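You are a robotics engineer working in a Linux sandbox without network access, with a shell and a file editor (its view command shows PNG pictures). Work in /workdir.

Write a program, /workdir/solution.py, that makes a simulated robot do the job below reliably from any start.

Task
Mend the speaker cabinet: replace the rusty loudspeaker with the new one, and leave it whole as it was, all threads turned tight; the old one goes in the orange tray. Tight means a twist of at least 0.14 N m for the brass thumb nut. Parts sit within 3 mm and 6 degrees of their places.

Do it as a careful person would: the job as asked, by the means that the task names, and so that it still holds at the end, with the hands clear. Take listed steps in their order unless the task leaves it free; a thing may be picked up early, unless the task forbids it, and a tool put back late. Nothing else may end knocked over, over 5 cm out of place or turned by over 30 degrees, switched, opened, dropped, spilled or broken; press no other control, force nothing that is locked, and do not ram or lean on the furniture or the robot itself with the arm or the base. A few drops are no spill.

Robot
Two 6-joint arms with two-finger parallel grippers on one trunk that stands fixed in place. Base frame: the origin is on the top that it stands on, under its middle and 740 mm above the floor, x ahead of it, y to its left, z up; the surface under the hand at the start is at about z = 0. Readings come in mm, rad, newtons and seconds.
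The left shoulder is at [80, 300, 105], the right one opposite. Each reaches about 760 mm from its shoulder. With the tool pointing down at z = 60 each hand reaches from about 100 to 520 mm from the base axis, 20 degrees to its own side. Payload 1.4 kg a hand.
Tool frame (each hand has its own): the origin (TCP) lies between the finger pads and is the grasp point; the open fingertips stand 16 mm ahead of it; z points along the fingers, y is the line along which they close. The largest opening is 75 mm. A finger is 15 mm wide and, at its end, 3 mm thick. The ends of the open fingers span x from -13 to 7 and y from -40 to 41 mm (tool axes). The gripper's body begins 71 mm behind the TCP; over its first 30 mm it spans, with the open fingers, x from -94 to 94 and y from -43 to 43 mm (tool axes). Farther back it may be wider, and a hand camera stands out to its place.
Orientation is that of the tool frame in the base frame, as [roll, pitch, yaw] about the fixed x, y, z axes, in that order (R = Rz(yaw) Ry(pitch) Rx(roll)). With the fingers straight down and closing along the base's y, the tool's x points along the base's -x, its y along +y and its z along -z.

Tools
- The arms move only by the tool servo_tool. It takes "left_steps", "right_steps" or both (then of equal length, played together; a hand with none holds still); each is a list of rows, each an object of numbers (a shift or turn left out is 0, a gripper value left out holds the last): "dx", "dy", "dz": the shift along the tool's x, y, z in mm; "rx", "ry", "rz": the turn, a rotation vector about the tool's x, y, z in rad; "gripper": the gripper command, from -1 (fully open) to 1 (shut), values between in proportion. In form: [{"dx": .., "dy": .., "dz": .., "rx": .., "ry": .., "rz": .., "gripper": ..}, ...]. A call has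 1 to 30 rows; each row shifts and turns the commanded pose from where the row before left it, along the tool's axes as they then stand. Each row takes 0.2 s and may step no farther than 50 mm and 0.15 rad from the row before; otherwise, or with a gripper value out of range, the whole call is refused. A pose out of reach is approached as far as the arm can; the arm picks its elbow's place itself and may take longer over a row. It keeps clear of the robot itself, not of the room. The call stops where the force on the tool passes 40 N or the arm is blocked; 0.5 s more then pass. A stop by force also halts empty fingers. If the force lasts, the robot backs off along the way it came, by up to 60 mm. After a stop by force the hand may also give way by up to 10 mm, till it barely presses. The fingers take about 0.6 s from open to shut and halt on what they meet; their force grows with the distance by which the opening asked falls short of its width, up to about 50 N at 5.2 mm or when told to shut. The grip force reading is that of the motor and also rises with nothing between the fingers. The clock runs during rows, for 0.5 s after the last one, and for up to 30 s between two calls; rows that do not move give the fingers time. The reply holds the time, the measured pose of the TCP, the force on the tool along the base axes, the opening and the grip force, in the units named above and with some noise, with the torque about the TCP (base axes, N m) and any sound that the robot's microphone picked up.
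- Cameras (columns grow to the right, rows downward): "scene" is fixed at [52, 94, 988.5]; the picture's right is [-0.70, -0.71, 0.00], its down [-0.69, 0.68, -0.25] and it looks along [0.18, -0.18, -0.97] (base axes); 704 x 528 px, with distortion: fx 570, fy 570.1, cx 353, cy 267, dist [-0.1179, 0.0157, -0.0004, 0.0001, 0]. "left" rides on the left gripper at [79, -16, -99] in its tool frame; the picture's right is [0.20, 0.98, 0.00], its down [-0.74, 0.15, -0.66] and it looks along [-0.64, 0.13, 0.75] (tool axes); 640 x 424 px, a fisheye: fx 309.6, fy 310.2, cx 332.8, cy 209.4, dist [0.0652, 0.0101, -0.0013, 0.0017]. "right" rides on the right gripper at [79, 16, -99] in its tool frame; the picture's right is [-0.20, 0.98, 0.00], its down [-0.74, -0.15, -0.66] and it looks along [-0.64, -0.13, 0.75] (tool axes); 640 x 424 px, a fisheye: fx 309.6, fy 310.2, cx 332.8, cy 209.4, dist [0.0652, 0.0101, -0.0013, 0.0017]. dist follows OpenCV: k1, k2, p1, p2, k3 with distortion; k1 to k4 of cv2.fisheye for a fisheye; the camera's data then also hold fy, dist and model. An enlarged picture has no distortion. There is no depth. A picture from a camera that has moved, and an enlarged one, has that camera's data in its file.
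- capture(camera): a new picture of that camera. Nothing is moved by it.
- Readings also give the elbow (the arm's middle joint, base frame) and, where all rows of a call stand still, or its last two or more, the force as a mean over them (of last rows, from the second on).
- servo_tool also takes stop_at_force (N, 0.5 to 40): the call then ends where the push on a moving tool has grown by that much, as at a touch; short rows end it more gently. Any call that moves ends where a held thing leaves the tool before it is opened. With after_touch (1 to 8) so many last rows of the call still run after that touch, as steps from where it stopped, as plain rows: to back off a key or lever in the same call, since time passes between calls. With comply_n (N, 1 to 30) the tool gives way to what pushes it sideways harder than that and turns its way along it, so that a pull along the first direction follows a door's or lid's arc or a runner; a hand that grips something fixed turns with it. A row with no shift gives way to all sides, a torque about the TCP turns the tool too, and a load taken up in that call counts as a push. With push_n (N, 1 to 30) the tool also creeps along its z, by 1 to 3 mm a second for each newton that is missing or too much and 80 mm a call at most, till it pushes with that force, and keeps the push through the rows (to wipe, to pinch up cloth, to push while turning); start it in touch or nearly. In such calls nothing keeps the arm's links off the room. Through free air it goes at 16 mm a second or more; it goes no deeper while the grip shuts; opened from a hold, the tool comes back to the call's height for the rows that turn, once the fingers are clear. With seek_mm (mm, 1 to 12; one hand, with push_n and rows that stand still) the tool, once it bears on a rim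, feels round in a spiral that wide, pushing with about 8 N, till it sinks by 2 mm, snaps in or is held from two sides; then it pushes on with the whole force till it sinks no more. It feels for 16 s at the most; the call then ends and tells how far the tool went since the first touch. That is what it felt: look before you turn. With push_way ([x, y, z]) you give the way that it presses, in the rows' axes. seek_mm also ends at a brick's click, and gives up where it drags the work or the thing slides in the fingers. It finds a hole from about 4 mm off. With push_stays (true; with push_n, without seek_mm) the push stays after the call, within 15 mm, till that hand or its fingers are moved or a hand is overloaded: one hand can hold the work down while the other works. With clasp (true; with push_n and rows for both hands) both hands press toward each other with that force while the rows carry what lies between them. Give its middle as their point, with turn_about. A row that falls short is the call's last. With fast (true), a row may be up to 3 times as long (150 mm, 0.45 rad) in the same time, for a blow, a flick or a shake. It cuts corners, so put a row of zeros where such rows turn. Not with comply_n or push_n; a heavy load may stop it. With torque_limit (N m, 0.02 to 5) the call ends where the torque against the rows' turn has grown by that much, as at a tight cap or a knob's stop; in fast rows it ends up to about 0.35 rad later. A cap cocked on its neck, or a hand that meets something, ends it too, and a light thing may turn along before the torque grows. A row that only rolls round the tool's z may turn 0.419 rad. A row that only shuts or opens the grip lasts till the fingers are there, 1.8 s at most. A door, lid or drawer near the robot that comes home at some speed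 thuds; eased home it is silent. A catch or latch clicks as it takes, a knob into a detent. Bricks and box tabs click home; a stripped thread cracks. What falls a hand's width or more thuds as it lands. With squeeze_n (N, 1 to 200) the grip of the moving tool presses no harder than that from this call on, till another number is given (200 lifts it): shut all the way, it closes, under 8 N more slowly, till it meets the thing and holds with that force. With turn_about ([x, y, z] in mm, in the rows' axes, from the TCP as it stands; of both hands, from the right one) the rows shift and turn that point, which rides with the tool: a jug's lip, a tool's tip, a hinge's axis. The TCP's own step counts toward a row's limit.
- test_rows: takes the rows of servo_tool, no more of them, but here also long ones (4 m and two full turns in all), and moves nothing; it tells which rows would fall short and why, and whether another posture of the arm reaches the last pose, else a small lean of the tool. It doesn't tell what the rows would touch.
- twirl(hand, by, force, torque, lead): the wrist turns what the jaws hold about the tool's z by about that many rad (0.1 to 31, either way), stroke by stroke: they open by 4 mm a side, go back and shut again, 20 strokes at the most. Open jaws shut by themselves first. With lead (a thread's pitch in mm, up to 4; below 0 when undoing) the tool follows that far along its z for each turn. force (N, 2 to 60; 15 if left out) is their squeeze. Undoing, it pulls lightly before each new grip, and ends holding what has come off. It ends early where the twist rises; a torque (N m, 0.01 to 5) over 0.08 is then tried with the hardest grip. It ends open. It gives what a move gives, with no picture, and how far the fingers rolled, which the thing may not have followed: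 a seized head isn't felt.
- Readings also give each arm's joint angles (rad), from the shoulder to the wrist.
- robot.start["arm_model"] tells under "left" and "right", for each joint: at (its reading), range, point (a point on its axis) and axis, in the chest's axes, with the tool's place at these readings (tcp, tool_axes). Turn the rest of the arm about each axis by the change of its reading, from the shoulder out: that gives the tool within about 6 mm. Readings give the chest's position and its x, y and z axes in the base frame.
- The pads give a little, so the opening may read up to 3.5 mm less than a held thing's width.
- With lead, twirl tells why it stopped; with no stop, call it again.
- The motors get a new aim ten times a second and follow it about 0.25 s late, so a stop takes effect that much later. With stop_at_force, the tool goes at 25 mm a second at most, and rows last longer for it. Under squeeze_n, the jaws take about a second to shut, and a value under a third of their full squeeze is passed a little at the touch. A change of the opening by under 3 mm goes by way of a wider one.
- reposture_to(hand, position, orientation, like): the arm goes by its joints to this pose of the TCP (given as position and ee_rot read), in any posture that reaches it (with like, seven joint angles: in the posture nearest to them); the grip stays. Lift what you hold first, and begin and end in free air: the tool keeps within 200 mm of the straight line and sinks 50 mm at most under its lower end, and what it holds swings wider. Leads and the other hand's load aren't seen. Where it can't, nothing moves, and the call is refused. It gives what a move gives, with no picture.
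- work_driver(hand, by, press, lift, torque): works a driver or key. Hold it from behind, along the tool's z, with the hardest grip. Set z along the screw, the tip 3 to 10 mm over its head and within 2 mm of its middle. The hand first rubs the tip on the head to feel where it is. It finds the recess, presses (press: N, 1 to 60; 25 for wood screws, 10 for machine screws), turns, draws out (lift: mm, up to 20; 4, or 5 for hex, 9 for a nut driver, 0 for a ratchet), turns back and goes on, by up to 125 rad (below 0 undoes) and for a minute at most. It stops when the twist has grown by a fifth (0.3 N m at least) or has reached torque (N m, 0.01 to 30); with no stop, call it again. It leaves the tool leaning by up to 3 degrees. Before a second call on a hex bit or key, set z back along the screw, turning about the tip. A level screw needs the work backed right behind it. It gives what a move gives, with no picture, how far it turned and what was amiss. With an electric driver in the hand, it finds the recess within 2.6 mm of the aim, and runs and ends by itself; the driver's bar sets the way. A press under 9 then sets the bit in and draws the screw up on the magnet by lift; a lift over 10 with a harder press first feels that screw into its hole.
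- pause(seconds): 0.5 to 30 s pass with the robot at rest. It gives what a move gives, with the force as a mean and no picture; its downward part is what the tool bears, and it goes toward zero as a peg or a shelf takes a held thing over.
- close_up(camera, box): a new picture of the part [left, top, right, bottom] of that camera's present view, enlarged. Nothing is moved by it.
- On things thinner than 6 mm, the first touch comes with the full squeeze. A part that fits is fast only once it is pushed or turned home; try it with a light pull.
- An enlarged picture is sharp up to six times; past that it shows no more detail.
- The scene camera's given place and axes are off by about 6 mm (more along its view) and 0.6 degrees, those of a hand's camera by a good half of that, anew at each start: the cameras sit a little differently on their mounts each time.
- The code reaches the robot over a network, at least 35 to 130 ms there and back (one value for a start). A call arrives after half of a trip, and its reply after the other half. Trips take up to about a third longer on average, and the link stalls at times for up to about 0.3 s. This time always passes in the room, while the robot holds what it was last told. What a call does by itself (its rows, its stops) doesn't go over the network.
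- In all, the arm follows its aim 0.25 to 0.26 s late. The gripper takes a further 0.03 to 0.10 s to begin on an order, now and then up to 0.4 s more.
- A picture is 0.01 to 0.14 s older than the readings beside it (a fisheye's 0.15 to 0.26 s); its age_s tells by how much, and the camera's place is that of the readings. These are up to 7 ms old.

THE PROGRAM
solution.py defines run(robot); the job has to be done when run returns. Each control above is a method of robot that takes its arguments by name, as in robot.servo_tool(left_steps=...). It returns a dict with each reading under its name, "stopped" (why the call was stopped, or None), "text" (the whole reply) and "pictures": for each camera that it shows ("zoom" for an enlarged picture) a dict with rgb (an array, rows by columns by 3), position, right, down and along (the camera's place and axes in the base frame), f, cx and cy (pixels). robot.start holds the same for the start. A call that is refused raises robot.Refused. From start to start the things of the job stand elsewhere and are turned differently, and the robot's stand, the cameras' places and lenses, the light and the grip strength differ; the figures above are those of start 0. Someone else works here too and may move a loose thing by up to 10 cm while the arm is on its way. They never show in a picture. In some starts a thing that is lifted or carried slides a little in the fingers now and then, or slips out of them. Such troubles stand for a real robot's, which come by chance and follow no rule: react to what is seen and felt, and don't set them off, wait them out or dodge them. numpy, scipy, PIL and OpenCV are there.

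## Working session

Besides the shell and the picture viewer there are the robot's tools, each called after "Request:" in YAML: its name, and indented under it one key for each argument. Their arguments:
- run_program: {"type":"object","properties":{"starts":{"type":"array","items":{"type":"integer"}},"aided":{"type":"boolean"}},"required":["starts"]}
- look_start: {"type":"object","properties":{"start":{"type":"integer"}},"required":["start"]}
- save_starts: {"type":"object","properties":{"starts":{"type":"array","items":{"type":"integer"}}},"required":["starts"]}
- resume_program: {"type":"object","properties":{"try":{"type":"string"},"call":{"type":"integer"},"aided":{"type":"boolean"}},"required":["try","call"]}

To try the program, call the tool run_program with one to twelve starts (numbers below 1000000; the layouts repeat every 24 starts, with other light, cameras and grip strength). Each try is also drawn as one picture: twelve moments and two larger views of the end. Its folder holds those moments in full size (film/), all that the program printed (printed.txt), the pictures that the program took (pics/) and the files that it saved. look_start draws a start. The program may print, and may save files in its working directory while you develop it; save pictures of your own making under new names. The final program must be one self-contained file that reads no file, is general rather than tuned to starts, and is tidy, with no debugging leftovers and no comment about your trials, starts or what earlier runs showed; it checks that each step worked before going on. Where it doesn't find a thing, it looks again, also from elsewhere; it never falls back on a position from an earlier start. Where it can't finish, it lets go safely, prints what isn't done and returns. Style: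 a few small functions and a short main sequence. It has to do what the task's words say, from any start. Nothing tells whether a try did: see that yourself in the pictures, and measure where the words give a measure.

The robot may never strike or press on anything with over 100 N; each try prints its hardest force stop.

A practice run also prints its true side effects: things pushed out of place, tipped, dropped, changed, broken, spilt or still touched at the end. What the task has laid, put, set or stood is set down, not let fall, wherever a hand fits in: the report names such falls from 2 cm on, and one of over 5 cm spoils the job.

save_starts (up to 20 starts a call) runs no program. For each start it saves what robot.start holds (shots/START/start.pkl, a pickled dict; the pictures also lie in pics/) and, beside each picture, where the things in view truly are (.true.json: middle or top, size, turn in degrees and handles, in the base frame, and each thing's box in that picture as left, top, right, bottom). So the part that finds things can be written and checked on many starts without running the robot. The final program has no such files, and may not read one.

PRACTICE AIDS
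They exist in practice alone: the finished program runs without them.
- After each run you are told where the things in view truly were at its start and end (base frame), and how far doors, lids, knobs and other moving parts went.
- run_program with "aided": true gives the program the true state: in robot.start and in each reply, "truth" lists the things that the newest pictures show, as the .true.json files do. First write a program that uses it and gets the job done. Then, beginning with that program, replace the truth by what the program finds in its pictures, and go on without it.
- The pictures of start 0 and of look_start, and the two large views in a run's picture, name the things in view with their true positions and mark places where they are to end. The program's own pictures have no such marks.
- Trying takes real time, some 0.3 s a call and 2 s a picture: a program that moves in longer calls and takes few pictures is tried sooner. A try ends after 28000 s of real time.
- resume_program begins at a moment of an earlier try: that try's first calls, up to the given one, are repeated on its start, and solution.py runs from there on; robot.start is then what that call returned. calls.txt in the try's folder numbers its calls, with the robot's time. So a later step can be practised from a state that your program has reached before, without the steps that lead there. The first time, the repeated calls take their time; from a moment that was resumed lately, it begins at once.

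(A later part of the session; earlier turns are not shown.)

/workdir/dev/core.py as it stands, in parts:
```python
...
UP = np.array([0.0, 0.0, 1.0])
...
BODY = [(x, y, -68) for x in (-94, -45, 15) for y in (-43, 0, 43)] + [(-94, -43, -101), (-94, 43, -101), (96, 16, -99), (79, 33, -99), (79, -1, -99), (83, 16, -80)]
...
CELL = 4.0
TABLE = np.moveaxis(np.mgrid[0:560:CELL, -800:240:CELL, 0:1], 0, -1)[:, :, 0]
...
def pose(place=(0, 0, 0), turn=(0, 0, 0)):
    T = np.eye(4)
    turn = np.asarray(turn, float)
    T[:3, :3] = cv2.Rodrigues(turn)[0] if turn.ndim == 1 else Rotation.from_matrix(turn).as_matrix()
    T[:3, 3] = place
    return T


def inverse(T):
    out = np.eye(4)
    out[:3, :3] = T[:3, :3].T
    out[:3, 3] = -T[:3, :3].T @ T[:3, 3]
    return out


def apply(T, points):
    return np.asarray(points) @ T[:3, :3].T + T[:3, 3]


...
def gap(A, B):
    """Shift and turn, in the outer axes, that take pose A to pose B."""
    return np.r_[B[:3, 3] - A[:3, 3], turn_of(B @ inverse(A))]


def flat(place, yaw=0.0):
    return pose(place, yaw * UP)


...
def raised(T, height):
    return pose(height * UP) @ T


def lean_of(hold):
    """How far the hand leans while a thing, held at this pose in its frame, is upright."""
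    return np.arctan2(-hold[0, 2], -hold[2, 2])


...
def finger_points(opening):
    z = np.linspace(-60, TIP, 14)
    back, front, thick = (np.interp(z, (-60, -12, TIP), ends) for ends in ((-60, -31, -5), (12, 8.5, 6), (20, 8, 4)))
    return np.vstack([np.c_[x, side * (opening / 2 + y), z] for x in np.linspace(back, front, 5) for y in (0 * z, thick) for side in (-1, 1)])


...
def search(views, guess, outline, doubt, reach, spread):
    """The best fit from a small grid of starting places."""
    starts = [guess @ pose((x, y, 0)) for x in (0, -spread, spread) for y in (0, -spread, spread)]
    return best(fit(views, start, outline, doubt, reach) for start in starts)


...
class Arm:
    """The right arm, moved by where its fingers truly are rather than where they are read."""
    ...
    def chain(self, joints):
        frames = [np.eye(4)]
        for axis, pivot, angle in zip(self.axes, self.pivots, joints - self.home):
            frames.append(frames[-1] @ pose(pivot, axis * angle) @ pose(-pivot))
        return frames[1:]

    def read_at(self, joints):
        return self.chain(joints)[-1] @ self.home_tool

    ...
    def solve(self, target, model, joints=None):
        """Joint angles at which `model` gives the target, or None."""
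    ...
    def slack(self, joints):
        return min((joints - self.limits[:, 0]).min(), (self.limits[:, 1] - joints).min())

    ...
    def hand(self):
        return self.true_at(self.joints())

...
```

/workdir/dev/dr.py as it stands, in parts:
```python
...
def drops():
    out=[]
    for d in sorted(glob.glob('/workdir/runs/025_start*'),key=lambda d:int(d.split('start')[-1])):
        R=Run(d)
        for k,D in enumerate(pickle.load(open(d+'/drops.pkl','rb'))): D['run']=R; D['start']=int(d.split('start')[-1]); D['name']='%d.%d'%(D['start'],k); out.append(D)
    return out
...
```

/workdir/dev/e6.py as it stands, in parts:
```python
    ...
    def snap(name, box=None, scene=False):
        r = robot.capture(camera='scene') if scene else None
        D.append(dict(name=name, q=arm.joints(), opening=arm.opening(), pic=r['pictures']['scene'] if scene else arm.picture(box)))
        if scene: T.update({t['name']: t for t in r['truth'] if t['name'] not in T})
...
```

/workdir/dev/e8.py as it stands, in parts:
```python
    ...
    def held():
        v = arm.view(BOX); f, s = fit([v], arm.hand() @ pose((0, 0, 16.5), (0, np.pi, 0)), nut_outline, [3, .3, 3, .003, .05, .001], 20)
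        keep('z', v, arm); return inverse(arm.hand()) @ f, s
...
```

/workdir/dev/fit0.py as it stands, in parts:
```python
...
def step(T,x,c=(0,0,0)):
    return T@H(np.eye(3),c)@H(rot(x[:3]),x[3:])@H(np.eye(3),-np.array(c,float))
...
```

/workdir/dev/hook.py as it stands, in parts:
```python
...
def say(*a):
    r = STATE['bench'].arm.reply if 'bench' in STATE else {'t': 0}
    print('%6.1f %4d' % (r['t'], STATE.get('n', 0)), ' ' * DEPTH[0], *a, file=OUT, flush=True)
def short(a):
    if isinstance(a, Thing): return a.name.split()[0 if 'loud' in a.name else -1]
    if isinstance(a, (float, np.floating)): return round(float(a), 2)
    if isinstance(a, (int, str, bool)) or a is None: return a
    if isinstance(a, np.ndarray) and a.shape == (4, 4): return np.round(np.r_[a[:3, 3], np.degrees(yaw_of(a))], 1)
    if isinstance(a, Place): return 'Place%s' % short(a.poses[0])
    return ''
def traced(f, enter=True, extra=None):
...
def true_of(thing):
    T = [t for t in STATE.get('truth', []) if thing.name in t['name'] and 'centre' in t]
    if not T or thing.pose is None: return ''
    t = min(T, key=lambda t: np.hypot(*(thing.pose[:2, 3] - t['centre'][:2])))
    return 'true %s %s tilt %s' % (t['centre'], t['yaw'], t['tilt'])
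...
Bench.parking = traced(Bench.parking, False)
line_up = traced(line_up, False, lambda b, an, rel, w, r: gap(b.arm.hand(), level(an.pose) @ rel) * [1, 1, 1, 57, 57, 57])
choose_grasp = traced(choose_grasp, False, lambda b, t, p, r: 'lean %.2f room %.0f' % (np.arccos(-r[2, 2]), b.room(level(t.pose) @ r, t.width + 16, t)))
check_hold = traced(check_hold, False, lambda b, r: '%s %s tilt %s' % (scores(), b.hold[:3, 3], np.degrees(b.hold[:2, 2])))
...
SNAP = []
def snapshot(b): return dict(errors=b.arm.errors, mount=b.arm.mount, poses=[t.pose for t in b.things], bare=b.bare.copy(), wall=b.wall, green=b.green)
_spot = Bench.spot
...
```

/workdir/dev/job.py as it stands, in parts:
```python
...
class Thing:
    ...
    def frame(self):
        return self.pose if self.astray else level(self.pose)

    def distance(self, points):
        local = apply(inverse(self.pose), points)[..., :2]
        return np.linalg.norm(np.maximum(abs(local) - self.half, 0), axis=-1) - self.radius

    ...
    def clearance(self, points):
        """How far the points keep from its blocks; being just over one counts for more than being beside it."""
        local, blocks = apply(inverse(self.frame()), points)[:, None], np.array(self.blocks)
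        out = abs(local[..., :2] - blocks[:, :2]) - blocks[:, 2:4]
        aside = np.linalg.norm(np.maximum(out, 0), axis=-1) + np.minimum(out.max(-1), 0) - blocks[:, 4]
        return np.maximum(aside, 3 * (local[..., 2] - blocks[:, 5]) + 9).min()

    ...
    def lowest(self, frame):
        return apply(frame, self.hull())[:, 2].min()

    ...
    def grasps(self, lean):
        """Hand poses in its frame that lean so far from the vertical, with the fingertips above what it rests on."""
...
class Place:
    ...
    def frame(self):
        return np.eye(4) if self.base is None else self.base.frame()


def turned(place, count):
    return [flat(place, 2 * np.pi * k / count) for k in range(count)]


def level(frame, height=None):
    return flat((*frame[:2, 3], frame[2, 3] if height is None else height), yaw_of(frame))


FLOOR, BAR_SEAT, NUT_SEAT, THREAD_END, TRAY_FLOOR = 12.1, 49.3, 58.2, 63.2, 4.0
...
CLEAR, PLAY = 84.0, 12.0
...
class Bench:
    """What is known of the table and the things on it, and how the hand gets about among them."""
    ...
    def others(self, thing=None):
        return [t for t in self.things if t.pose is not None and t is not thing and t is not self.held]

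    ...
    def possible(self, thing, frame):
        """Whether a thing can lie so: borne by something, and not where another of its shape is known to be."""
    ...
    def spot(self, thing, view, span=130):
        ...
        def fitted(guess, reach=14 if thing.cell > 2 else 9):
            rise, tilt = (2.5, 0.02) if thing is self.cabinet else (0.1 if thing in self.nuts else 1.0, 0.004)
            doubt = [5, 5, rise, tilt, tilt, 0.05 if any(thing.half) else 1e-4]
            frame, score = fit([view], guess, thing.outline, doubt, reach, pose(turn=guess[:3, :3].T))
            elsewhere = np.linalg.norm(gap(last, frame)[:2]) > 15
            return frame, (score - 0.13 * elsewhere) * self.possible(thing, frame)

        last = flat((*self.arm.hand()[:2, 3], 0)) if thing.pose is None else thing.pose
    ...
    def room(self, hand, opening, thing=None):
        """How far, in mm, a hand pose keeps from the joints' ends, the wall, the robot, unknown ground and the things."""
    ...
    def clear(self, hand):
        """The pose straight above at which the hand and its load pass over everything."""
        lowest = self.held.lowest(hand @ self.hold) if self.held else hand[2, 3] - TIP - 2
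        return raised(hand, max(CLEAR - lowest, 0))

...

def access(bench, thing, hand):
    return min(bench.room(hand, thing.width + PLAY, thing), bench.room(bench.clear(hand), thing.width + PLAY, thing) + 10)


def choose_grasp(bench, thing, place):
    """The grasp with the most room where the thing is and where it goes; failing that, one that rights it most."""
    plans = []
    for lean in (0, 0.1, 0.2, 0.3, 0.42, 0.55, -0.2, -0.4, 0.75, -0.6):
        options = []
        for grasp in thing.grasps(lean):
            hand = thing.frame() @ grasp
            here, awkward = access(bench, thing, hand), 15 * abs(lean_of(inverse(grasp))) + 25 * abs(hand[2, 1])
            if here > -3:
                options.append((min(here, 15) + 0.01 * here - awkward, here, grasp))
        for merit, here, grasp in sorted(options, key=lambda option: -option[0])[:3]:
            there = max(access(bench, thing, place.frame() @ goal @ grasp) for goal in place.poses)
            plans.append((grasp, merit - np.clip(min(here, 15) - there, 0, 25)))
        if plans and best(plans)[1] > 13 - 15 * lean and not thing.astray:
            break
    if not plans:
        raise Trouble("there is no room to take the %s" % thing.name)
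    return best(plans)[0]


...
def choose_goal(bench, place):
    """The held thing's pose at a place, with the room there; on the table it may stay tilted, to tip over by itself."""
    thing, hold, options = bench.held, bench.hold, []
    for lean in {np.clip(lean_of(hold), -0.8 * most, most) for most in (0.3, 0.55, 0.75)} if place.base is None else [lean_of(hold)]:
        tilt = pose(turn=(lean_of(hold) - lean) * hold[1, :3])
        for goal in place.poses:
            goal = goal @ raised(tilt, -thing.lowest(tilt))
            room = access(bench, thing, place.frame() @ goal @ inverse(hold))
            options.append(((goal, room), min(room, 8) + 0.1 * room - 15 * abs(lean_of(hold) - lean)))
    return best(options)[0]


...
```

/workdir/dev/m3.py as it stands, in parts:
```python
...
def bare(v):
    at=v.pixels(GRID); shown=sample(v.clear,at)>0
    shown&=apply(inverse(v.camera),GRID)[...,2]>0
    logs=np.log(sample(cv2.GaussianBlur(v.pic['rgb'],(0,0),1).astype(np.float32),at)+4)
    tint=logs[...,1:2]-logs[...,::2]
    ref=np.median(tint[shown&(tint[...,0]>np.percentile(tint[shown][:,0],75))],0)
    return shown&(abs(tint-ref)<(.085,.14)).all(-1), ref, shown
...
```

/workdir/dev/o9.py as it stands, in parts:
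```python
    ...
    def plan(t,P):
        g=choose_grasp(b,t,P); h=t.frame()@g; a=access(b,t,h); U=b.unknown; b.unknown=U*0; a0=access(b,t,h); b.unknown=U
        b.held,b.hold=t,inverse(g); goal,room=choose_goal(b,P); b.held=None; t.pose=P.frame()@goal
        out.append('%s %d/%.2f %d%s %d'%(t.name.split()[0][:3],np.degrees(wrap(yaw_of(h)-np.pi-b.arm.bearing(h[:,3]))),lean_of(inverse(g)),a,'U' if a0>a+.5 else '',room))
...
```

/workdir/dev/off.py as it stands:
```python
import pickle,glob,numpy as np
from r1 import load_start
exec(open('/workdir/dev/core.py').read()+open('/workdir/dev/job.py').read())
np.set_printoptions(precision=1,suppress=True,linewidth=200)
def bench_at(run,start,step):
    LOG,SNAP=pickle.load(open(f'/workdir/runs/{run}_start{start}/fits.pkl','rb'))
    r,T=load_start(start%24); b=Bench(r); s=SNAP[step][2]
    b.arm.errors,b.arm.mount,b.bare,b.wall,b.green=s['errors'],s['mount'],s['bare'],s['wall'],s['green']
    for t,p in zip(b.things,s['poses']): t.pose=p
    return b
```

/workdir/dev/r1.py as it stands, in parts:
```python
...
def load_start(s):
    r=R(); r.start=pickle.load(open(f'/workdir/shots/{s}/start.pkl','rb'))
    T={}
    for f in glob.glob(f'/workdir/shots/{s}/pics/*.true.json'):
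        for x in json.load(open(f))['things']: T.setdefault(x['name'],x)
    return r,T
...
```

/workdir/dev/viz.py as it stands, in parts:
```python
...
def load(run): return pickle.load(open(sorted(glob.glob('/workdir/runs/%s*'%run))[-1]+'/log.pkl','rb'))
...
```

```bash
cd /workdir/dev; cat logs.py; cat > o10.py <<'E'
from logs import *
import time,re
def bench_of(s):
    for d in sorted(glob.glob('/workdir/runs/02[345]_start%d'%s),reverse=True):
        run=d.split('/')[-1][:3]
        try: SN=pickle.load(open(d+'/fits.pkl','rb'))[1]; snap=SN[1][2] if run!='025' else pickle.load(open(d+'/drops.pkl','rb'))[0]['snap']
        except Exception as e: continue
        r,T=load_start(s); b=Bench(r); b.arm.errors,b.arm.mount,b.bare,b.wall,b.green=snap['errors'],snap['mount'],snap['bare'],snap['wall'],snap['green']
        for t,p in zip(b.things,snap['poses']): t.pose=p
        known=np.any([b.bare]+[t.distance(TABLE)<10 for t in b.others()],0); b.unknown=CELL*cv2.distanceTransform(np.uint8(~known),cv2.DIST_L2,5)
        return b
def parts(self,hand,opening,thing=None):
    arm=self.arm; joints=arm.solve(hand,arm.true_at)
    if joints is None: return None
    body = np.vstack([apply(hand, BODY), apply(hand @ inverse(arm.read_at(joints)) @ arm.chain(joints)[3], arm.wrist)])
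    points = np.vstack([body, apply(hand, finger_points(opening))])
    cells = np.clip(np.int32((body - TABLE[0, 0])[:, :2] / CELL), 0, np.array(self.bare.shape) - 1)
    gaps = [300 * arm.slack(joints), points[:, 1].min() - self.wall, np.hypot(*points[:, :2].T).min() - 50,
                np.maximum(np.hypot(*(points[:, :2] - arm.pivots[0, :2]).T) - 55, points[:, 2] - 160).min(),
                body[:, 2].min(), (0.6 * body[:, 2] + 20 - self.unknown[cells[:, 0], cells[:, 1]]).min()]
    return np.round(gaps).astype(int),[int(t.clearance(points)) for t in self.others(thing)],np.round(joints,2)
if __name__=='__main__':
  for s in (6,23,4):
    b=bench_of(s); print(s,b.tray.pose[:2,3],b.cabinet.pose[:2,3])
    for n in b.nuts: n.pose=flat((400,-700,0))
    b.bar.pose=flat((400,-700,0))
    P=Place(b.tray, turned(TRAY_FLOOR * UP, 8), 10, 2.5, 14); t=b.rusty
    for lean in (0,.1,.2,.3):
        best_=[]
        for g in t.grasps(lean):
            h=t.frame()@g; best_.append((access(b,t,h),g))
        best_.sort(key=lambda x:-x[0]); here,g=best_[0]
        goal=max(P.poses,key=lambda q:access(b,t,P.frame()@q@g)); h=P.frame()@goal@g
        print(lean,[round(x[0]) for x in best_[:3]],round(access(b,t,h)),parts(b,h,55,t),parts(b,b.clear(h),55,t))
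E
timeout 200 python3 o10.py
```

```text
from off import *
import os,json,cv2
class Run:
    def __init__(s,d):
        s.d=d; s.LOG,s.SNAP=pickle.load(open(d+'/fits.pkl','rb'))
        s.FILES=sorted(glob.glob(d+'/pics/*.png'),key=lambda f:int(os.path.basename(f).split('_')[0]))[3:]
        s.CALLS=[int(l.split()[0]) for l in open(d+'/calls.txt') if 'capture' in l or 'close_up' in l]; s.last=(None,None)
    def pic(s,i):
        if s.last[0]==i: return s.last[1]
        f=s.FILES[s.CALLS.index(i)]; j=json.load(open(f[:-4]+'.json')); p={k:(np.array(v) if isinstance(v,list) else v) for k,v in j.items()}
        p['rgb']=cv2.imread(f)[:,:,::-1].copy(); s.last=(i,p); return p
    def view(s,l): return View(s.pic(l['id']),l['camera']).hide(l['hand'],hand_hulls(l['opening']))
6 [286.1  95.6] [ 235.9 -111.3]
0 [23, 18, 16] 15 (array([ 19, 488, 149, 321, 109,  86]), [57, 28, 738, 345, 744, 744], array([ 1.1,  0.7,  1.2,  1.3,  1.6, -2. ])) (array([ 11, 488, 149, 321, 168, 121]), [116, 191, 738, 357, 744, 744], array([ 1.1,  0.7,  1. ,  1.5,  1.6, -2. ]))
0.1 [23, 19, 18] -17 (array([  8, 488, 157, 324, 107,  84]), [57, 28, 738, 345, 743, 743], array([ 1.1,  0.7,  1.1,  1.4,  1.5, -2. ])) (array([-23, 488, 157, 324, 167, 120]), [116, 189, 738, 356, 743, 743], array([ 1.1,  0.8,  0.9,  1.6,  1.5, -2. ]))
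0.2 [23, 23, 21] 24 (array([119, 465, 145, 296, 103,  82]), [59, 32, 723, 341, 736, 736], array([1. , 0.8, 1.1, 1.1, 1.6, 0.3])) (array([ 41, 465, 145, 296, 162, 117]), [134, 188, 723, 356, 736, 736], array([1. , 0.8, 0.8, 1.4, 1.6, 0.3]))
0.3 [24, 23, 22] 25 (array([175, 428, 165, 276,  93,  76]), [69, 40, 685, 311, 698, 698], array([ 1. ,  0.6,  1.3,  0.9,  1.5, -0.1])) (array([105, 428, 165, 276, 152, 111]), [143, 187, 685, 350, 698, 698], array([ 1. ,  0.6,  1.1,  1.2,  1.5, -0.1]))
23 [280.   91.3] [ 312.9 -100.3]
0 [23, 18, 16] 17 (array([ 27, 482, 143, 314, 110,  86]), [54, 28, 734, 332, 740, 740], array([ 1.1,  0.7,  1.2,  1.3,  1.6, -2. ])) (array([ 11, 482, 143, 314, 168, 121]), [97, 189, 734, 343, 740, 740], array([ 1.1,  0.7,  1. ,  1.5,  1.6, -2. ]))
0.1 [23, 19, 18] -17 (array([ 55, 441, 194, 337, 108,  85]), [52, 32, 691, 312, 695, 695], array([1. , 0.8, 1.1, 1.4, 1.7, 1.8])) (array([-23, 441, 194, 337, 167, 120]), [101, 188, 691, 337, 695, 695], array([1. , 0.8, 0.8, 1.6, 1.7, 1.8]))
0.2 [23, 22, 21] 24 (array([121, 459, 140, 289, 104,  82]), [56, 32, 718, 326, 732, 732], array([1. , 0.8, 1.1, 1.1, 1.6, 0.3])) (array([ 44, 459, 140, 289, 162, 117]), [100, 186, 718, 346, 732, 732], array([1. , 0.8, 0.8, 1.4, 1.6, 0.3]))
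0.3 [24, 23, 22] 25 (array([177, 422, 160, 269,  93,  76]), [61, 40, 680, 290, 694, 694], array([ 1. ,  0.6,  1.3,  0.9,  1.6, -0.1])) (array([106, 422, 160, 269, 152, 111]), [106, 186, 680, 351, 694, 694], array([ 1. ,  0.6,  1.1,  1.2,  1.6, -0.1]))
4 [284.3  97.5] [ 410.8 -122.6]
0 [23, 21, 19] 22 (array([ 91, 441, 203, 342, 113,  88]), [89, 30, 690, 227, 694, 694], array([1. , 0.7, 1.1, 1.2, 1.6, 1.7])) (array([ 21, 441, 203, 342, 168, 121]), [164, 181, 690, 255, 694, 694], array([1. , 0.8, 0.9, 1.5, 1.6, 1.7]))
0.1 [23, 21, 19] 12 (array([ 84, 451, 181, 351, 111,  86]), [106, 32, 701, 236, 702, 702], array([ 1.1,  0.8,  1. ,  1.3,  1.5, -1.3])) (array([  4, 451, 181, 351, 167, 120]), [169, 179, 701, 255, 702, 702], array([ 1.1,  0.8,  0.7,  1.5,  1.5, -1.3]))
0.2 [23, 22, 20] 25 (array([142, 467, 143, 297, 106,  84]), [87, 32, 725, 224, 738, 738], array([1.1, 0.7, 1.1, 1.1, 1.6, 0.2])) (array([ 68, 467, 143, 297, 162, 117]), [162, 178, 725, 262, 738, 738], array([1.1, 0.8, 0.8, 1.3, 1.6, 0.2]))
0.3 [24, 23, 22] 25 (array([200, 429, 163, 277,  96,  78]), [90, 40, 687, 198, 700, 700], array([ 1.1,  0.6,  1.3,  0.9,  1.6, -0.2])) (array([133, 429, 163, 277, 152, 111]), [160, 177, 687, 272, 700, 700], array([ 1.1,  0.6,  1.1,  1.1,  1.6, -0.2]))
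```

```bash
cd /workdir/dev; python3 - <<'E'
s=open('job.py').read()
s=s.replace('''def access(bench, thing, hand):
    return min(bench.room(hand, thing.width + PLAY, thing), bench.room(bench.clear(hand), thing.width + PLAY, thing) + 10)
''','''def access(bench, thing, frame, grasp):
    """The hand's room with a thing at this pose, and on the way up from there."""
    lifted = raised(frame, max(CLEAR - thing.lowest(frame), 0))
    return min(bench.room(at @ grasp, thing.width + PLAY, thing) + bonus for at, bonus in ((frame, 0), (lifted, 10)))
''')
s=s.replace('''            hand = thing.frame() @ grasp
            here, awkward = access(bench, thing, hand), 15 * abs(lean_of(inverse(grasp))) + 25 * abs(hand[2, 1])
''','''            here = access(bench, thing, thing.frame(), grasp)
            awkward = 15 * abs(lean_of(inverse(grasp))) + 25 * abs((thing.frame() @ grasp)[2, 1])
''')
s=s.replace("access(bench, thing, place.frame() @ goal @ grasp)","access(bench, thing, place.frame() @ goal, grasp)")
s=s.replace("access(bench, thing, place.frame() @ goal @ inverse(hold))","access(bench, thing, place.frame() @ goal, inverse(hold))")
open('job.py','w').write(s)
s=open('o9.py').read()
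s=s.replace("a=access(b,t,h); U","a=access(b,t,t.frame(),g); U").replace("a0=access(b,t,h)","a0=access(b,t,t.frame(),g)")
open('o9.py','w').write(s)
E
cat off.py; timeout 500 python3 o9.py
```

```text
import pickle,glob,numpy as np
from r1 import load_start
exec(open('/workdir/dev/core.py').read()+open('/workdir/dev/job.py').read())
np.set_printoptions(precision=1,suppress=True,linewidth=200)
def bench_at(run,start,step):
    LOG,SNAP=pickle.load(open(f'/workdir/runs/{run}_start{start}/fits.pkl','rb'))
    r,T=load_start(start%24); b=Bench(r); s=SNAP[step][2]
    b.arm.errors,b.arm.mount,b.bare,b.wall,b.green=s['errors'],s['mount'],s['bare'],s['wall'],s['green']
    for t,p in zip(b.things,s['poses']): t.pose=p
    return b
7 thu 6/0.00 13 24 | thu -7/0.00 13 24 | cla -66/0.00 13 23 | rus -66/0.00 23 24 | new 62/0.00 23 23 | cla -38/0.00 23 13 | thu 13/0.00 24 13 | thu 2/0.00 24 13 4
5 thu -1/0.00 13 21 | thu -5/0.00 13 22 | cla -58/0.00 13 24 | rus -58/0.00 23 24 | new 65/0.00 22 23 | cla -32/0.00 24 13 | thu -64/0.00 19 13 | thu -33/0.00 22 13 6
22 thu 9/0.00 13 19 | thu -4/0.00 13 23 | cla 92/0.00 12 23 | rus 92/0.00 22 24 | new 93/0.00 22 17 | cla 47/0.00 23 12 | thu -6/0.00 19 13 | thu -56/0.00 23 13 3
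2 thu 12/0.00 13 24 | thu 3/0.00 13 24 | cla -80/0.00 13 24 | rus -80/0.00 22 24 | new 90/0.00 22 22 | cla 14/0.00 24 13 | thu 25/0.00 24 13 | thu -9/0.00 24 13 3
18 thu 6/0.00 13 21 | thu 3/0.00 13 19 | cla 60/0.00 13 22 | rus 60/0.00 23 24 | new -15/0.00 24 23 | cla 0/0.00 22 13 | thu 42/0.00 21 13 | thu 56/0.00 19 13 3
17 thu -6/0.00 13 23 | thu -3/0.00 13 24 | cla -83/0.00 13 24 | rus -83/0.00 22 24 | new 31/0.00 23 18 | cla -18/0.00 24 13 | thu -48/0.00 23 13 | thu 12/0.00 24 13 4
12 thu -2/0.00 13 22 | thu 3/0.00 13 24 | cla -77/0.00 13 24 | rus -77/0.00 22 24 | new 29/0.00 24 18 | cla 13/0.00 24 13 | thu -33/0.00 22 13 | thu -8/0.00 24 13 2
10 thu -1/0.00 13 22 | thu 1/0.00 13 24 | cla -78/0.00 13 24 | rus -78/0.00 22 24 | new 67/0.00 22 18 | cla -28/0.00 24 13 | thu -51/0.00 22 13 | thu 16/0.00 24 13 3
1 thu -2/0.00 13 22 | thu 0/0.00 13 21 | cla -79/0.00 13 23 | rus -79/0.00 22 24 | new 12/0.20 24 20 | cla 48/0.00 23 13 | thu -54/0.00 22 13 | thu -109/0.00 21 13 3
9 thu -16/0.00 13 21 | thu -13/0.00 13 24 | cla -70/0.00 13 24 | rus -70/0.00 22 24 | new 103/0.00 21 17 | cla -17/0.00 24 13 | thu -64/0.00 21 13 | thu -31/0.00 24 13 2
8 thu 6/0.00 13 18 | thu 4/0.00 13 21 | cla 84/0.00 13 24 | rus 84/0.00 22 24 | new 50/0.00 23 18 | cla 20/0.00 24 13 | thu 79/0.00 20 13 | thu -83/0.00 21 13 2
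6 thu -2/0.00 13 18 | thu -3/0.00 13 22 | cla 51/0.00 14 22 | rus 29/0.20 22 16 | new -8/0.00 24 17 | cla 78/0.00 22 14 | thu 25/0.00 18 13 | thu -69/0.00 22 13 3
4 thu -34/0.00 12 21 | thu 3/0.00 13 22 | cla 62/0.00 13 23 | rus 62/0.20 22 24 | new -39/0.00 23 22 | cla -4/0.00 23 13 | thu 47/0.00 21 12 | thu 78/0.00 22 13 5
3 thu -4/0.00 13 22 | thu -7/0.00 13 22 | cla 48/0.00 14 22 | rus 48/0.20 23 22 | new 6/0.00 24 23 | cla 81/0.00 22 14 | thu 24/0.00 22 13 | thu -72/0.00 22 13 6
23 thu 5/0.00 13 22 | thu 1/0.00 13 21 | cla 58/0.00 13 21 | rus 59/0.20 23 17 | new 0/0.00 24 23 | cla 30/0.00 21 13 | thu 39/0.00 22 13 | thu 119/0.00 21 13 5
20 thu -8/0.00 13 21 | thu -8/0.00 13 23 | cla 69/0.00 13 23 | rus 69/0.00 22 23 | new 58/0.00 23 17 | cla 10/0.00 23 13 | thu 77/0.00 19 13 | thu 41/0.00 23 13 2
19 thu 2/0.00 13 23 | thu 10/0.00 13 24 | cla 84/0.00 13 23 | rus 84/0.00 22 24 | new -8/0.00 24 22 | cla 29/0.00 23 13 | thu 9/0.00 23 13 | thu 3/0.00 24 13 2
16 thu 0/0.00 13 24 | thu 0/0.00 13 23 | cla 54/0.00 14 24 | rus 54/0.20 23 24 | new 7/0.00 24 17 | cla 29/0.00 24 14 | thu 25/0.00 24 13 | thu -17/0.00 23 13 3
15 thu 0/0.00 13 22 | thu -8/0.00 13 24 | cla 27/0.00 14 24 | rus 27/0.20 24 24 | new 46/0.00 14 19 | cla 9/0.00 24 14 | thu 19/0.00 22 13 | thu 8/0.00 24 13 4
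13 thu 6/0.00 13 24 | thu -11/0.00 13 24 | cla -92/0.00 12 24 | rus -92/0.00 22 24 | new 30/0.00 23 22 | cla 28/0.00 24 12 | thu 2/0.00 24 13 | thu -25/0.00 24 13 3
11 thu 8/0.00 13 18 | thu 7/0.00 13 20 | cla 86/0.00 12 24 | rus 86/0.00 22 24 | new 77/0.00 22 18 | cla 23/0.00 24 12 | thu 109/0.00 18 13 | thu 68/0.00 20 13 2
```

```bash
cd /workdir; grep -h "spot tray" runs/02[2345]_*/trace.txt | cut -c1-170 | awk '{print}' | grep False | head -50; echo; grep -h "spot tray" runs/02[2345]_*/trace.txt | grep True | python3 -c "
import sys,re
L=[]
for l in sys.stdin:
    m=re.search(r'True \[(.*?)\]',l); L.append(max(map(float,m.group(1).split(','))))
L.sort(); print(len(L),L[:30])"
```

```text
  38.0   27    < spot tray  260 = False [0.0, 1.0, 0.53, 1.0] None 
  39.8   29    < spot tray  260 = False [0.0, 0.93, 0.75, 0.34] None 
  42.5   31    < spot tray  260 = False [0.08, 0.67, 0.36, 0.68, 0.59] None 
 491.3  371   < spot tray  = False [0.46] [298.  111.6   0.1   0.8] true [285.0, 97.0, 13.0] -90.0 tilt 0
  54.7   37    < spot tray  260 = False [0.34, 0.74, 0.73, 0.22, 0.57] None 
  57.2   39    < spot tray  260 = False [0.09, 0.86, 0.75, 0.57, 0.82] None 
  39.2   29    < spot tray  260 = False [0.08, 0.83, 0.56, 0.6, 0.67] None 
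  40.9   31    < spot tray  260 = False [0.07, 0.61, 0.57, 0.5, 0.55] None 
  43.0   33    < spot tray  260 = False [0.05, 0.61, 0.55, 0.54, 0.3] None 
  44.9   33    < spot tray  260 = False [0.78, 0.78, 0.82, 0.3, 0.63] None 
  47.6   35    < spot tray  260 = False [0.11, 1.0, 0.98] None 
  41.3   29    < spot tray  260 = False [0.12, 0.73, 0.64, 0.35, 0.41] None 
  43.9   31    < spot tray  260 = False [0.06, 0.94, 0.97, 0.83] None 
  47.7   33    < spot tray  260 = False [0.11, 0.66, 0.66, 0.7, 0.74] None 
  39.5   29    < spot tray  260 = False [0.0] None 
  41.3   31    < spot tray  260 = False [0.06, 1.0, 1.0] None 
  43.8   33    < spot tray  260 = False [0.2, 0.64, 0.48, 0.52, 0.8] None 
  43.1   29    < spot tray  260 = False [0.07, 0.69, 0.75, 0.54, 0.54] None 
  45.8   31    < spot tray  260 = False [0.07, 0.75, 0.56, 0.55] None 
  40.1   29    < spot tray  260 = False [0.12, 0.65, 0.36, 0.64, 0.48] None 
  42.6   31    < spot tray  260 = False [0.09, 0.99, 0.81, 0.86] None 
  40.1   29    < spot tray  260 = False [0.07, 0.85, 0.72, 0.42, 0.6] None 
  42.7   31    < spot tray  260 = False [0.07, 1.0, 0.77] None 
  38.2   29    < spot tray  260 = False [0.05, 0.73, 0.61, 0.64, 0.6] None 
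  40.8   31    < spot tray  260 = False [0.0, 1.0] None 
  44.7   33    < spot tray  260 = False [0.14, 0.65, 0.53, 0.55, 0.7] None 
  40.6   29    < spot tray  260 = False [0.02, 0.91, 0.43] None 
  42.4   31    < spot tray  260 = False [0.04, 0.7, 0.69, 0.78, 0.67] None 
  45.1   33    < spot tray  260 = False [0.04, 0.68, 0.51, 0.31, 0.51] None 
  39.2   29    < spot tray  260 = False [0.0] None 
  40.8   31    < spot tray  260 = False [0.0, 1.0, 1.0] None 
  43.3   33    < spot tray  260 = False [0.03, 0.75, 0.32, 0.61, 0.73] None 
  45.8   35    < spot tray  260 = False [0.11, 0.47, 0.59, 0.3, 0.62] None 
  51.2   37    < spot tray  260 = False [0.01, 0.69, 0.21, 0.66, 0.26] None 
  53.0   39    < spot tray  260 = False [0.01, 0.74, 0.67, 0.27, 0.38] None 
  55.5   41    < spot tray  260 = False [0.08, 0.55, 0.51, 0.49] None 
  41.1   29    < spot tray  260 = False [0.23, 0.81, 0.64, 0.66, 0.42] None 
  43.9   31    < spot tray  260 = False [0.01] None 
  40.3   29    < spot tray  260 = False [0.01, 0.94, 0.44, 0.89, 0.71] None 
  42.5   31    < spot tray  260 = False [0.05, 1.0] None 
  38.9   29    < spot tray  260 = False [0.0, 1.0, 0.97] None 
  40.7   31    < spot tray  260 = False [0.02, 1.0, 0.68] None 
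  43.3   33    < spot tray  260 = False [0.13, 0.56, 0.68, 0.54, 0.67] None 
  40.4   29    < spot tray  260 = False [0.0] None 
  42.2   31    < spot tray  260 = False [0.04, 1.0, 1.0] None 
  44.8   33    < spot tray  260 = False [0.21, 0.62, 0.5, 0.56, 0.65] None 
  55.5   37    < spot tray  260 = False [0.0, 0.89, 0.69, 0.98, 0.43] None 
  57.3   39    < spot tray  260 = False [0.0, 0.8, 0.38, 0.65, 0.76] None 
  59.9   41    < spot tray  260 = False [0.01, 0.87, 0.71, 0.64, 0.68] None 
 528.8  417   < spot tray  = False [0.55] [284.3  97.5   3.7 -89.9] true [285.0, 97.0, 13.0] -90.0 tilt 0

159 [0.7, 0.75, 0.79, 0.79, 0.8, 0.8, 0.8, 0.81, 0.83, 0.83, 0.83, 0.85, 0.85, 0.85, 0.86, 0.88, 0.88, 0.88, 0.88, 0.88, 0.88, 0.88, 0.89, 0.9, 0.9, 0.91, 0.92, 0.92, 0.93, 0.93]
```

```bash
cd /workdir; grep -l "spot tray  = False" runs/02[2345]_*/trace.txt; f=$(grep -l "491.3  371" runs/02[2345]_*/trace.txt); grep "spot tray" $f | cut -c1-200;  f=$(grep -l "528.8  417" runs/02[2345]_*/trace.txt); grep "spot tray" $f | cut -c1-200; sed -n '/^def tray_outline/,/^def finger/p' dev/core.py
```

```text
runs/022_start0/trace.txt
runs/024_start4/trace.txt
  38.0   27    < spot tray  260 = False [0.0, 1.0, 0.53, 1.0] None 
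  39.8   29    < spot tray  260 = False [0.0, 0.93, 0.75, 0.34] None 
  42.5   31    < spot tray  260 = False [0.08, 0.67, 0.36, 0.68, 0.59] None 
  45.1   33    < spot tray  260 = True [0.05, 0.67, 0.69, 0.74, 0.75] [298.  111.6   0.1   0.8] 
 491.3  371   < spot tray  = False [0.46] [298.  111.6   0.1   0.8] true [285.0, 97.0, 13.0] -90.0 tilt 0
 493.8  375   < spot tray  = True [0.49, 1.0] [283.6  95.    2.6  90.3] true [285.0, 97.0, 13.0] -90.0 tilt 0
 498.9  379    < spot tray  = True [1.0] [283.1  95.3   1.9  90.6] true [285.0, 97.0, 13.0] -90.0 tilt 0
 501.2  381    < spot tray  = True [0.99] [282.4  95.7   1.5  90.9] true [285.0, 97.0, 13.0] -90.0 tilt 0
 506.6  387   < spot tray  = True [1.0] [281.3  96.2   1.   90.9] true [285.0, 97.0, 13.0] -90.0 tilt 0
 510.8  391  < spot tray  = True [1.0] [282.   96.3   2.4  90.9] true [285.0, 97.0, 13.0] -90.0 tilt 0
  55.5   37    < spot tray  260 = False [0.0, 0.89, 0.69, 0.98, 0.43] None 
  57.3   39    < spot tray  260 = False [0.0, 0.8, 0.38, 0.65, 0.76] None 
  59.9   41    < spot tray  260 = False [0.01, 0.87, 0.71, 0.64, 0.68] None 
  62.4   43    < spot tray  260 = True [0.0, 0.95, 0.97, 0.85, 0.95] [287.3  96.    1.3 -89.8] 
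  65.6   45    < spot tray  150 = True [0.96] [284.3  97.5   3.7 -89.9] true [285.0, 97.0, 13.0] -90.0 tilt 0
 528.8  417   < spot tray  = False [0.55] [284.3  97.5   3.7 -89.9] true [285.0, 97.0, 13.0] -90.0 tilt 0
 531.6  421   < spot tray  = True [0.92] [284.5  96.    3.3 -90.3] true [285.0, 97.0, 13.0] -90.0 tilt 0
 532.9  424    < spot tray  = False [0.55] [284.5  96.    3.3 -90.3] true [285.0, 97.0, 13.0] -90.0 tilt 0
 535.7  428   < spot tray  = True [0.88] [284.6  96.5   3.4 -90.4] true [285.0, 97.0, 13.0] -90.0 tilt 0
 537.2  431    < spot tray  = True [0.88] [284.8  96.7   3.3 -90.2] true [285.0, 97.0, 13.0] -90.0 tilt 0
 539.5  433    < spot tray  = True [1.0] [284.5  97.4   4.4 -89.9] true [285.0, 97.0, 13.0] -90.0 tilt 0
 545.9  440   < spot tray  = True [1.0] [283.6  97.5   1.9 -89.7] true [285.0, 97.0, 12.0] -90.0 tilt 0
 550.3  444  < spot tray  = True [0.99] [284.3  97.    5.1 -90. ] true [285.0, 96.0, 13.0] -90.0 tilt 0
def tray_outline(eye):
    parts = []
    for out, far, half in (((1, 0, 0), 64, 70), ((0, 1, 0), 80, 54), ((-1, 0, 0), 64, 70), ((0, -1, 0), 80, 54)):
        out = np.array(out, float)
        mid = far * out + 24 * UP if eye @ out < far + 0.15 * eye[2] else (far - 4) * out
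        parts.append(line(mid - np.cross(UP, out) * half, mid + np.cross(UP, out) * half, RED, half // 2))
    return np.vstack(parts)


def finger_outline(eye):
```

```bash
cd /workdir/dev; python3 - <<'E'
s=open('job.py').read()
old='''            elsewhere = np.linalg.norm(gap(last, frame)[:2]) > 15
            return frame, (score - 0.13 * elsewhere) * self.possible(thing, frame)
'''
new='''            elsewhere, hidden = np.linalg.norm(gap(last, frame)[:2]) > 15, thing is self.tray and self.held is not None
            return frame, (score + (-0.13 if elsewhere else 0.2 * hidden)) * self.possible(thing, frame)
'''
assert old in s
s=s.replace(old,new); open('job.py','w').write(s)
s=open('hook.py').read()
s=s.replace("level(an.pose) @ rel","an.frame() @ rel")
s=s.replace("""'lean %.2f room %.0f' % (np.arccos(-r[2, 2]), b.room(level(t.pose) @ r, t.width + 16, t)))""","""'lean %.2f room %.0f' % (lean_of(inverse(r)), access(b, t, t.frame(), r)))
choose_goal = traced(choose_goal, False, lambda b, p, r: '%s tilt %.2f room %.0f' % (short(r[0]), np.arccos(min(r[0][2, 2], 1)), r[1]))
Bench.hunt = traced(Bench.hunt, True, lambda b, t, r: '%s tilt %.0f astray %s %s' % (short(t.pose), np.degrees(np.arccos(min(t.pose[2, 2], 1))), t.astray, true_of(t)))
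_askew = Bench.askew
def askew(self, thing, views, *a):
    t0 = time.process_time(); r = _askew(self, thing, views, *a); FITS.clear()
    say('askew', [v.pic['id'] for v in views], ['%s %.0f %.2f' % (f[:3, 3].round(), np.degrees(np.arccos(min(f[2, 2], 1))), m) for f, m in r[:2]], 'cpu %.1f' % (time.process_time() - t0)); return r
Bench.askew = askew""")
s=s.replace("poses=[t.pose for t in b.things], bare","poses=[t.pose for t in b.things], astray=[t.astray for t in b.things], bare")
open('hook.py','w').write(s)
E
cp drop.py drop_v1.py
cat > drop.py <<'E'

# ================================================================ DEV ONLY: injected drops
RNG = np.random.default_rng(int(time.time() * 1e3) % 100000 + __import__('os').getpid())
_call = Arm.call
def call(self, rows, **o):
    b = STATE['bench']
    if STATE.get('drop') and b.held and len(rows) > 4 and sys._getframe(3).f_code.co_name == 'travel':
        STATE['drop'] = False; k = int(RNG.uniform(0, 1) * len(rows)); rows = [dict(r) for r in rows[:k + 1]]
        rows[k]['gripper'] = float(np.clip(1 - (b.held.width + 20) / 37.5, -1, 1)); say('DROP', b.held.name, 'at row', k)
        _call(self, rows + [{}], **o); _call(self, [{'gripper': 1.0}, {}, {}])
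        self.robot.capture(camera='scene'); say('FELL', [(t['centre'], t['tilt'], t['foot_top_z']) for t in STATE['truth'] if b.held.name in t['name']], 'hand', short(self.hand()))
        return 'dropped'
    return _call(self, rows, **o)
Arm.call = call
_persist2 = persist
def persist(bench, step, *a):
    STATE['drop'] = step.__name__ != 'survey' and RNG.uniform() < 0.4
    return _persist2(bench, step, *a)
E
./mk core.py job.py hook.py
```

```text
(no output)
```

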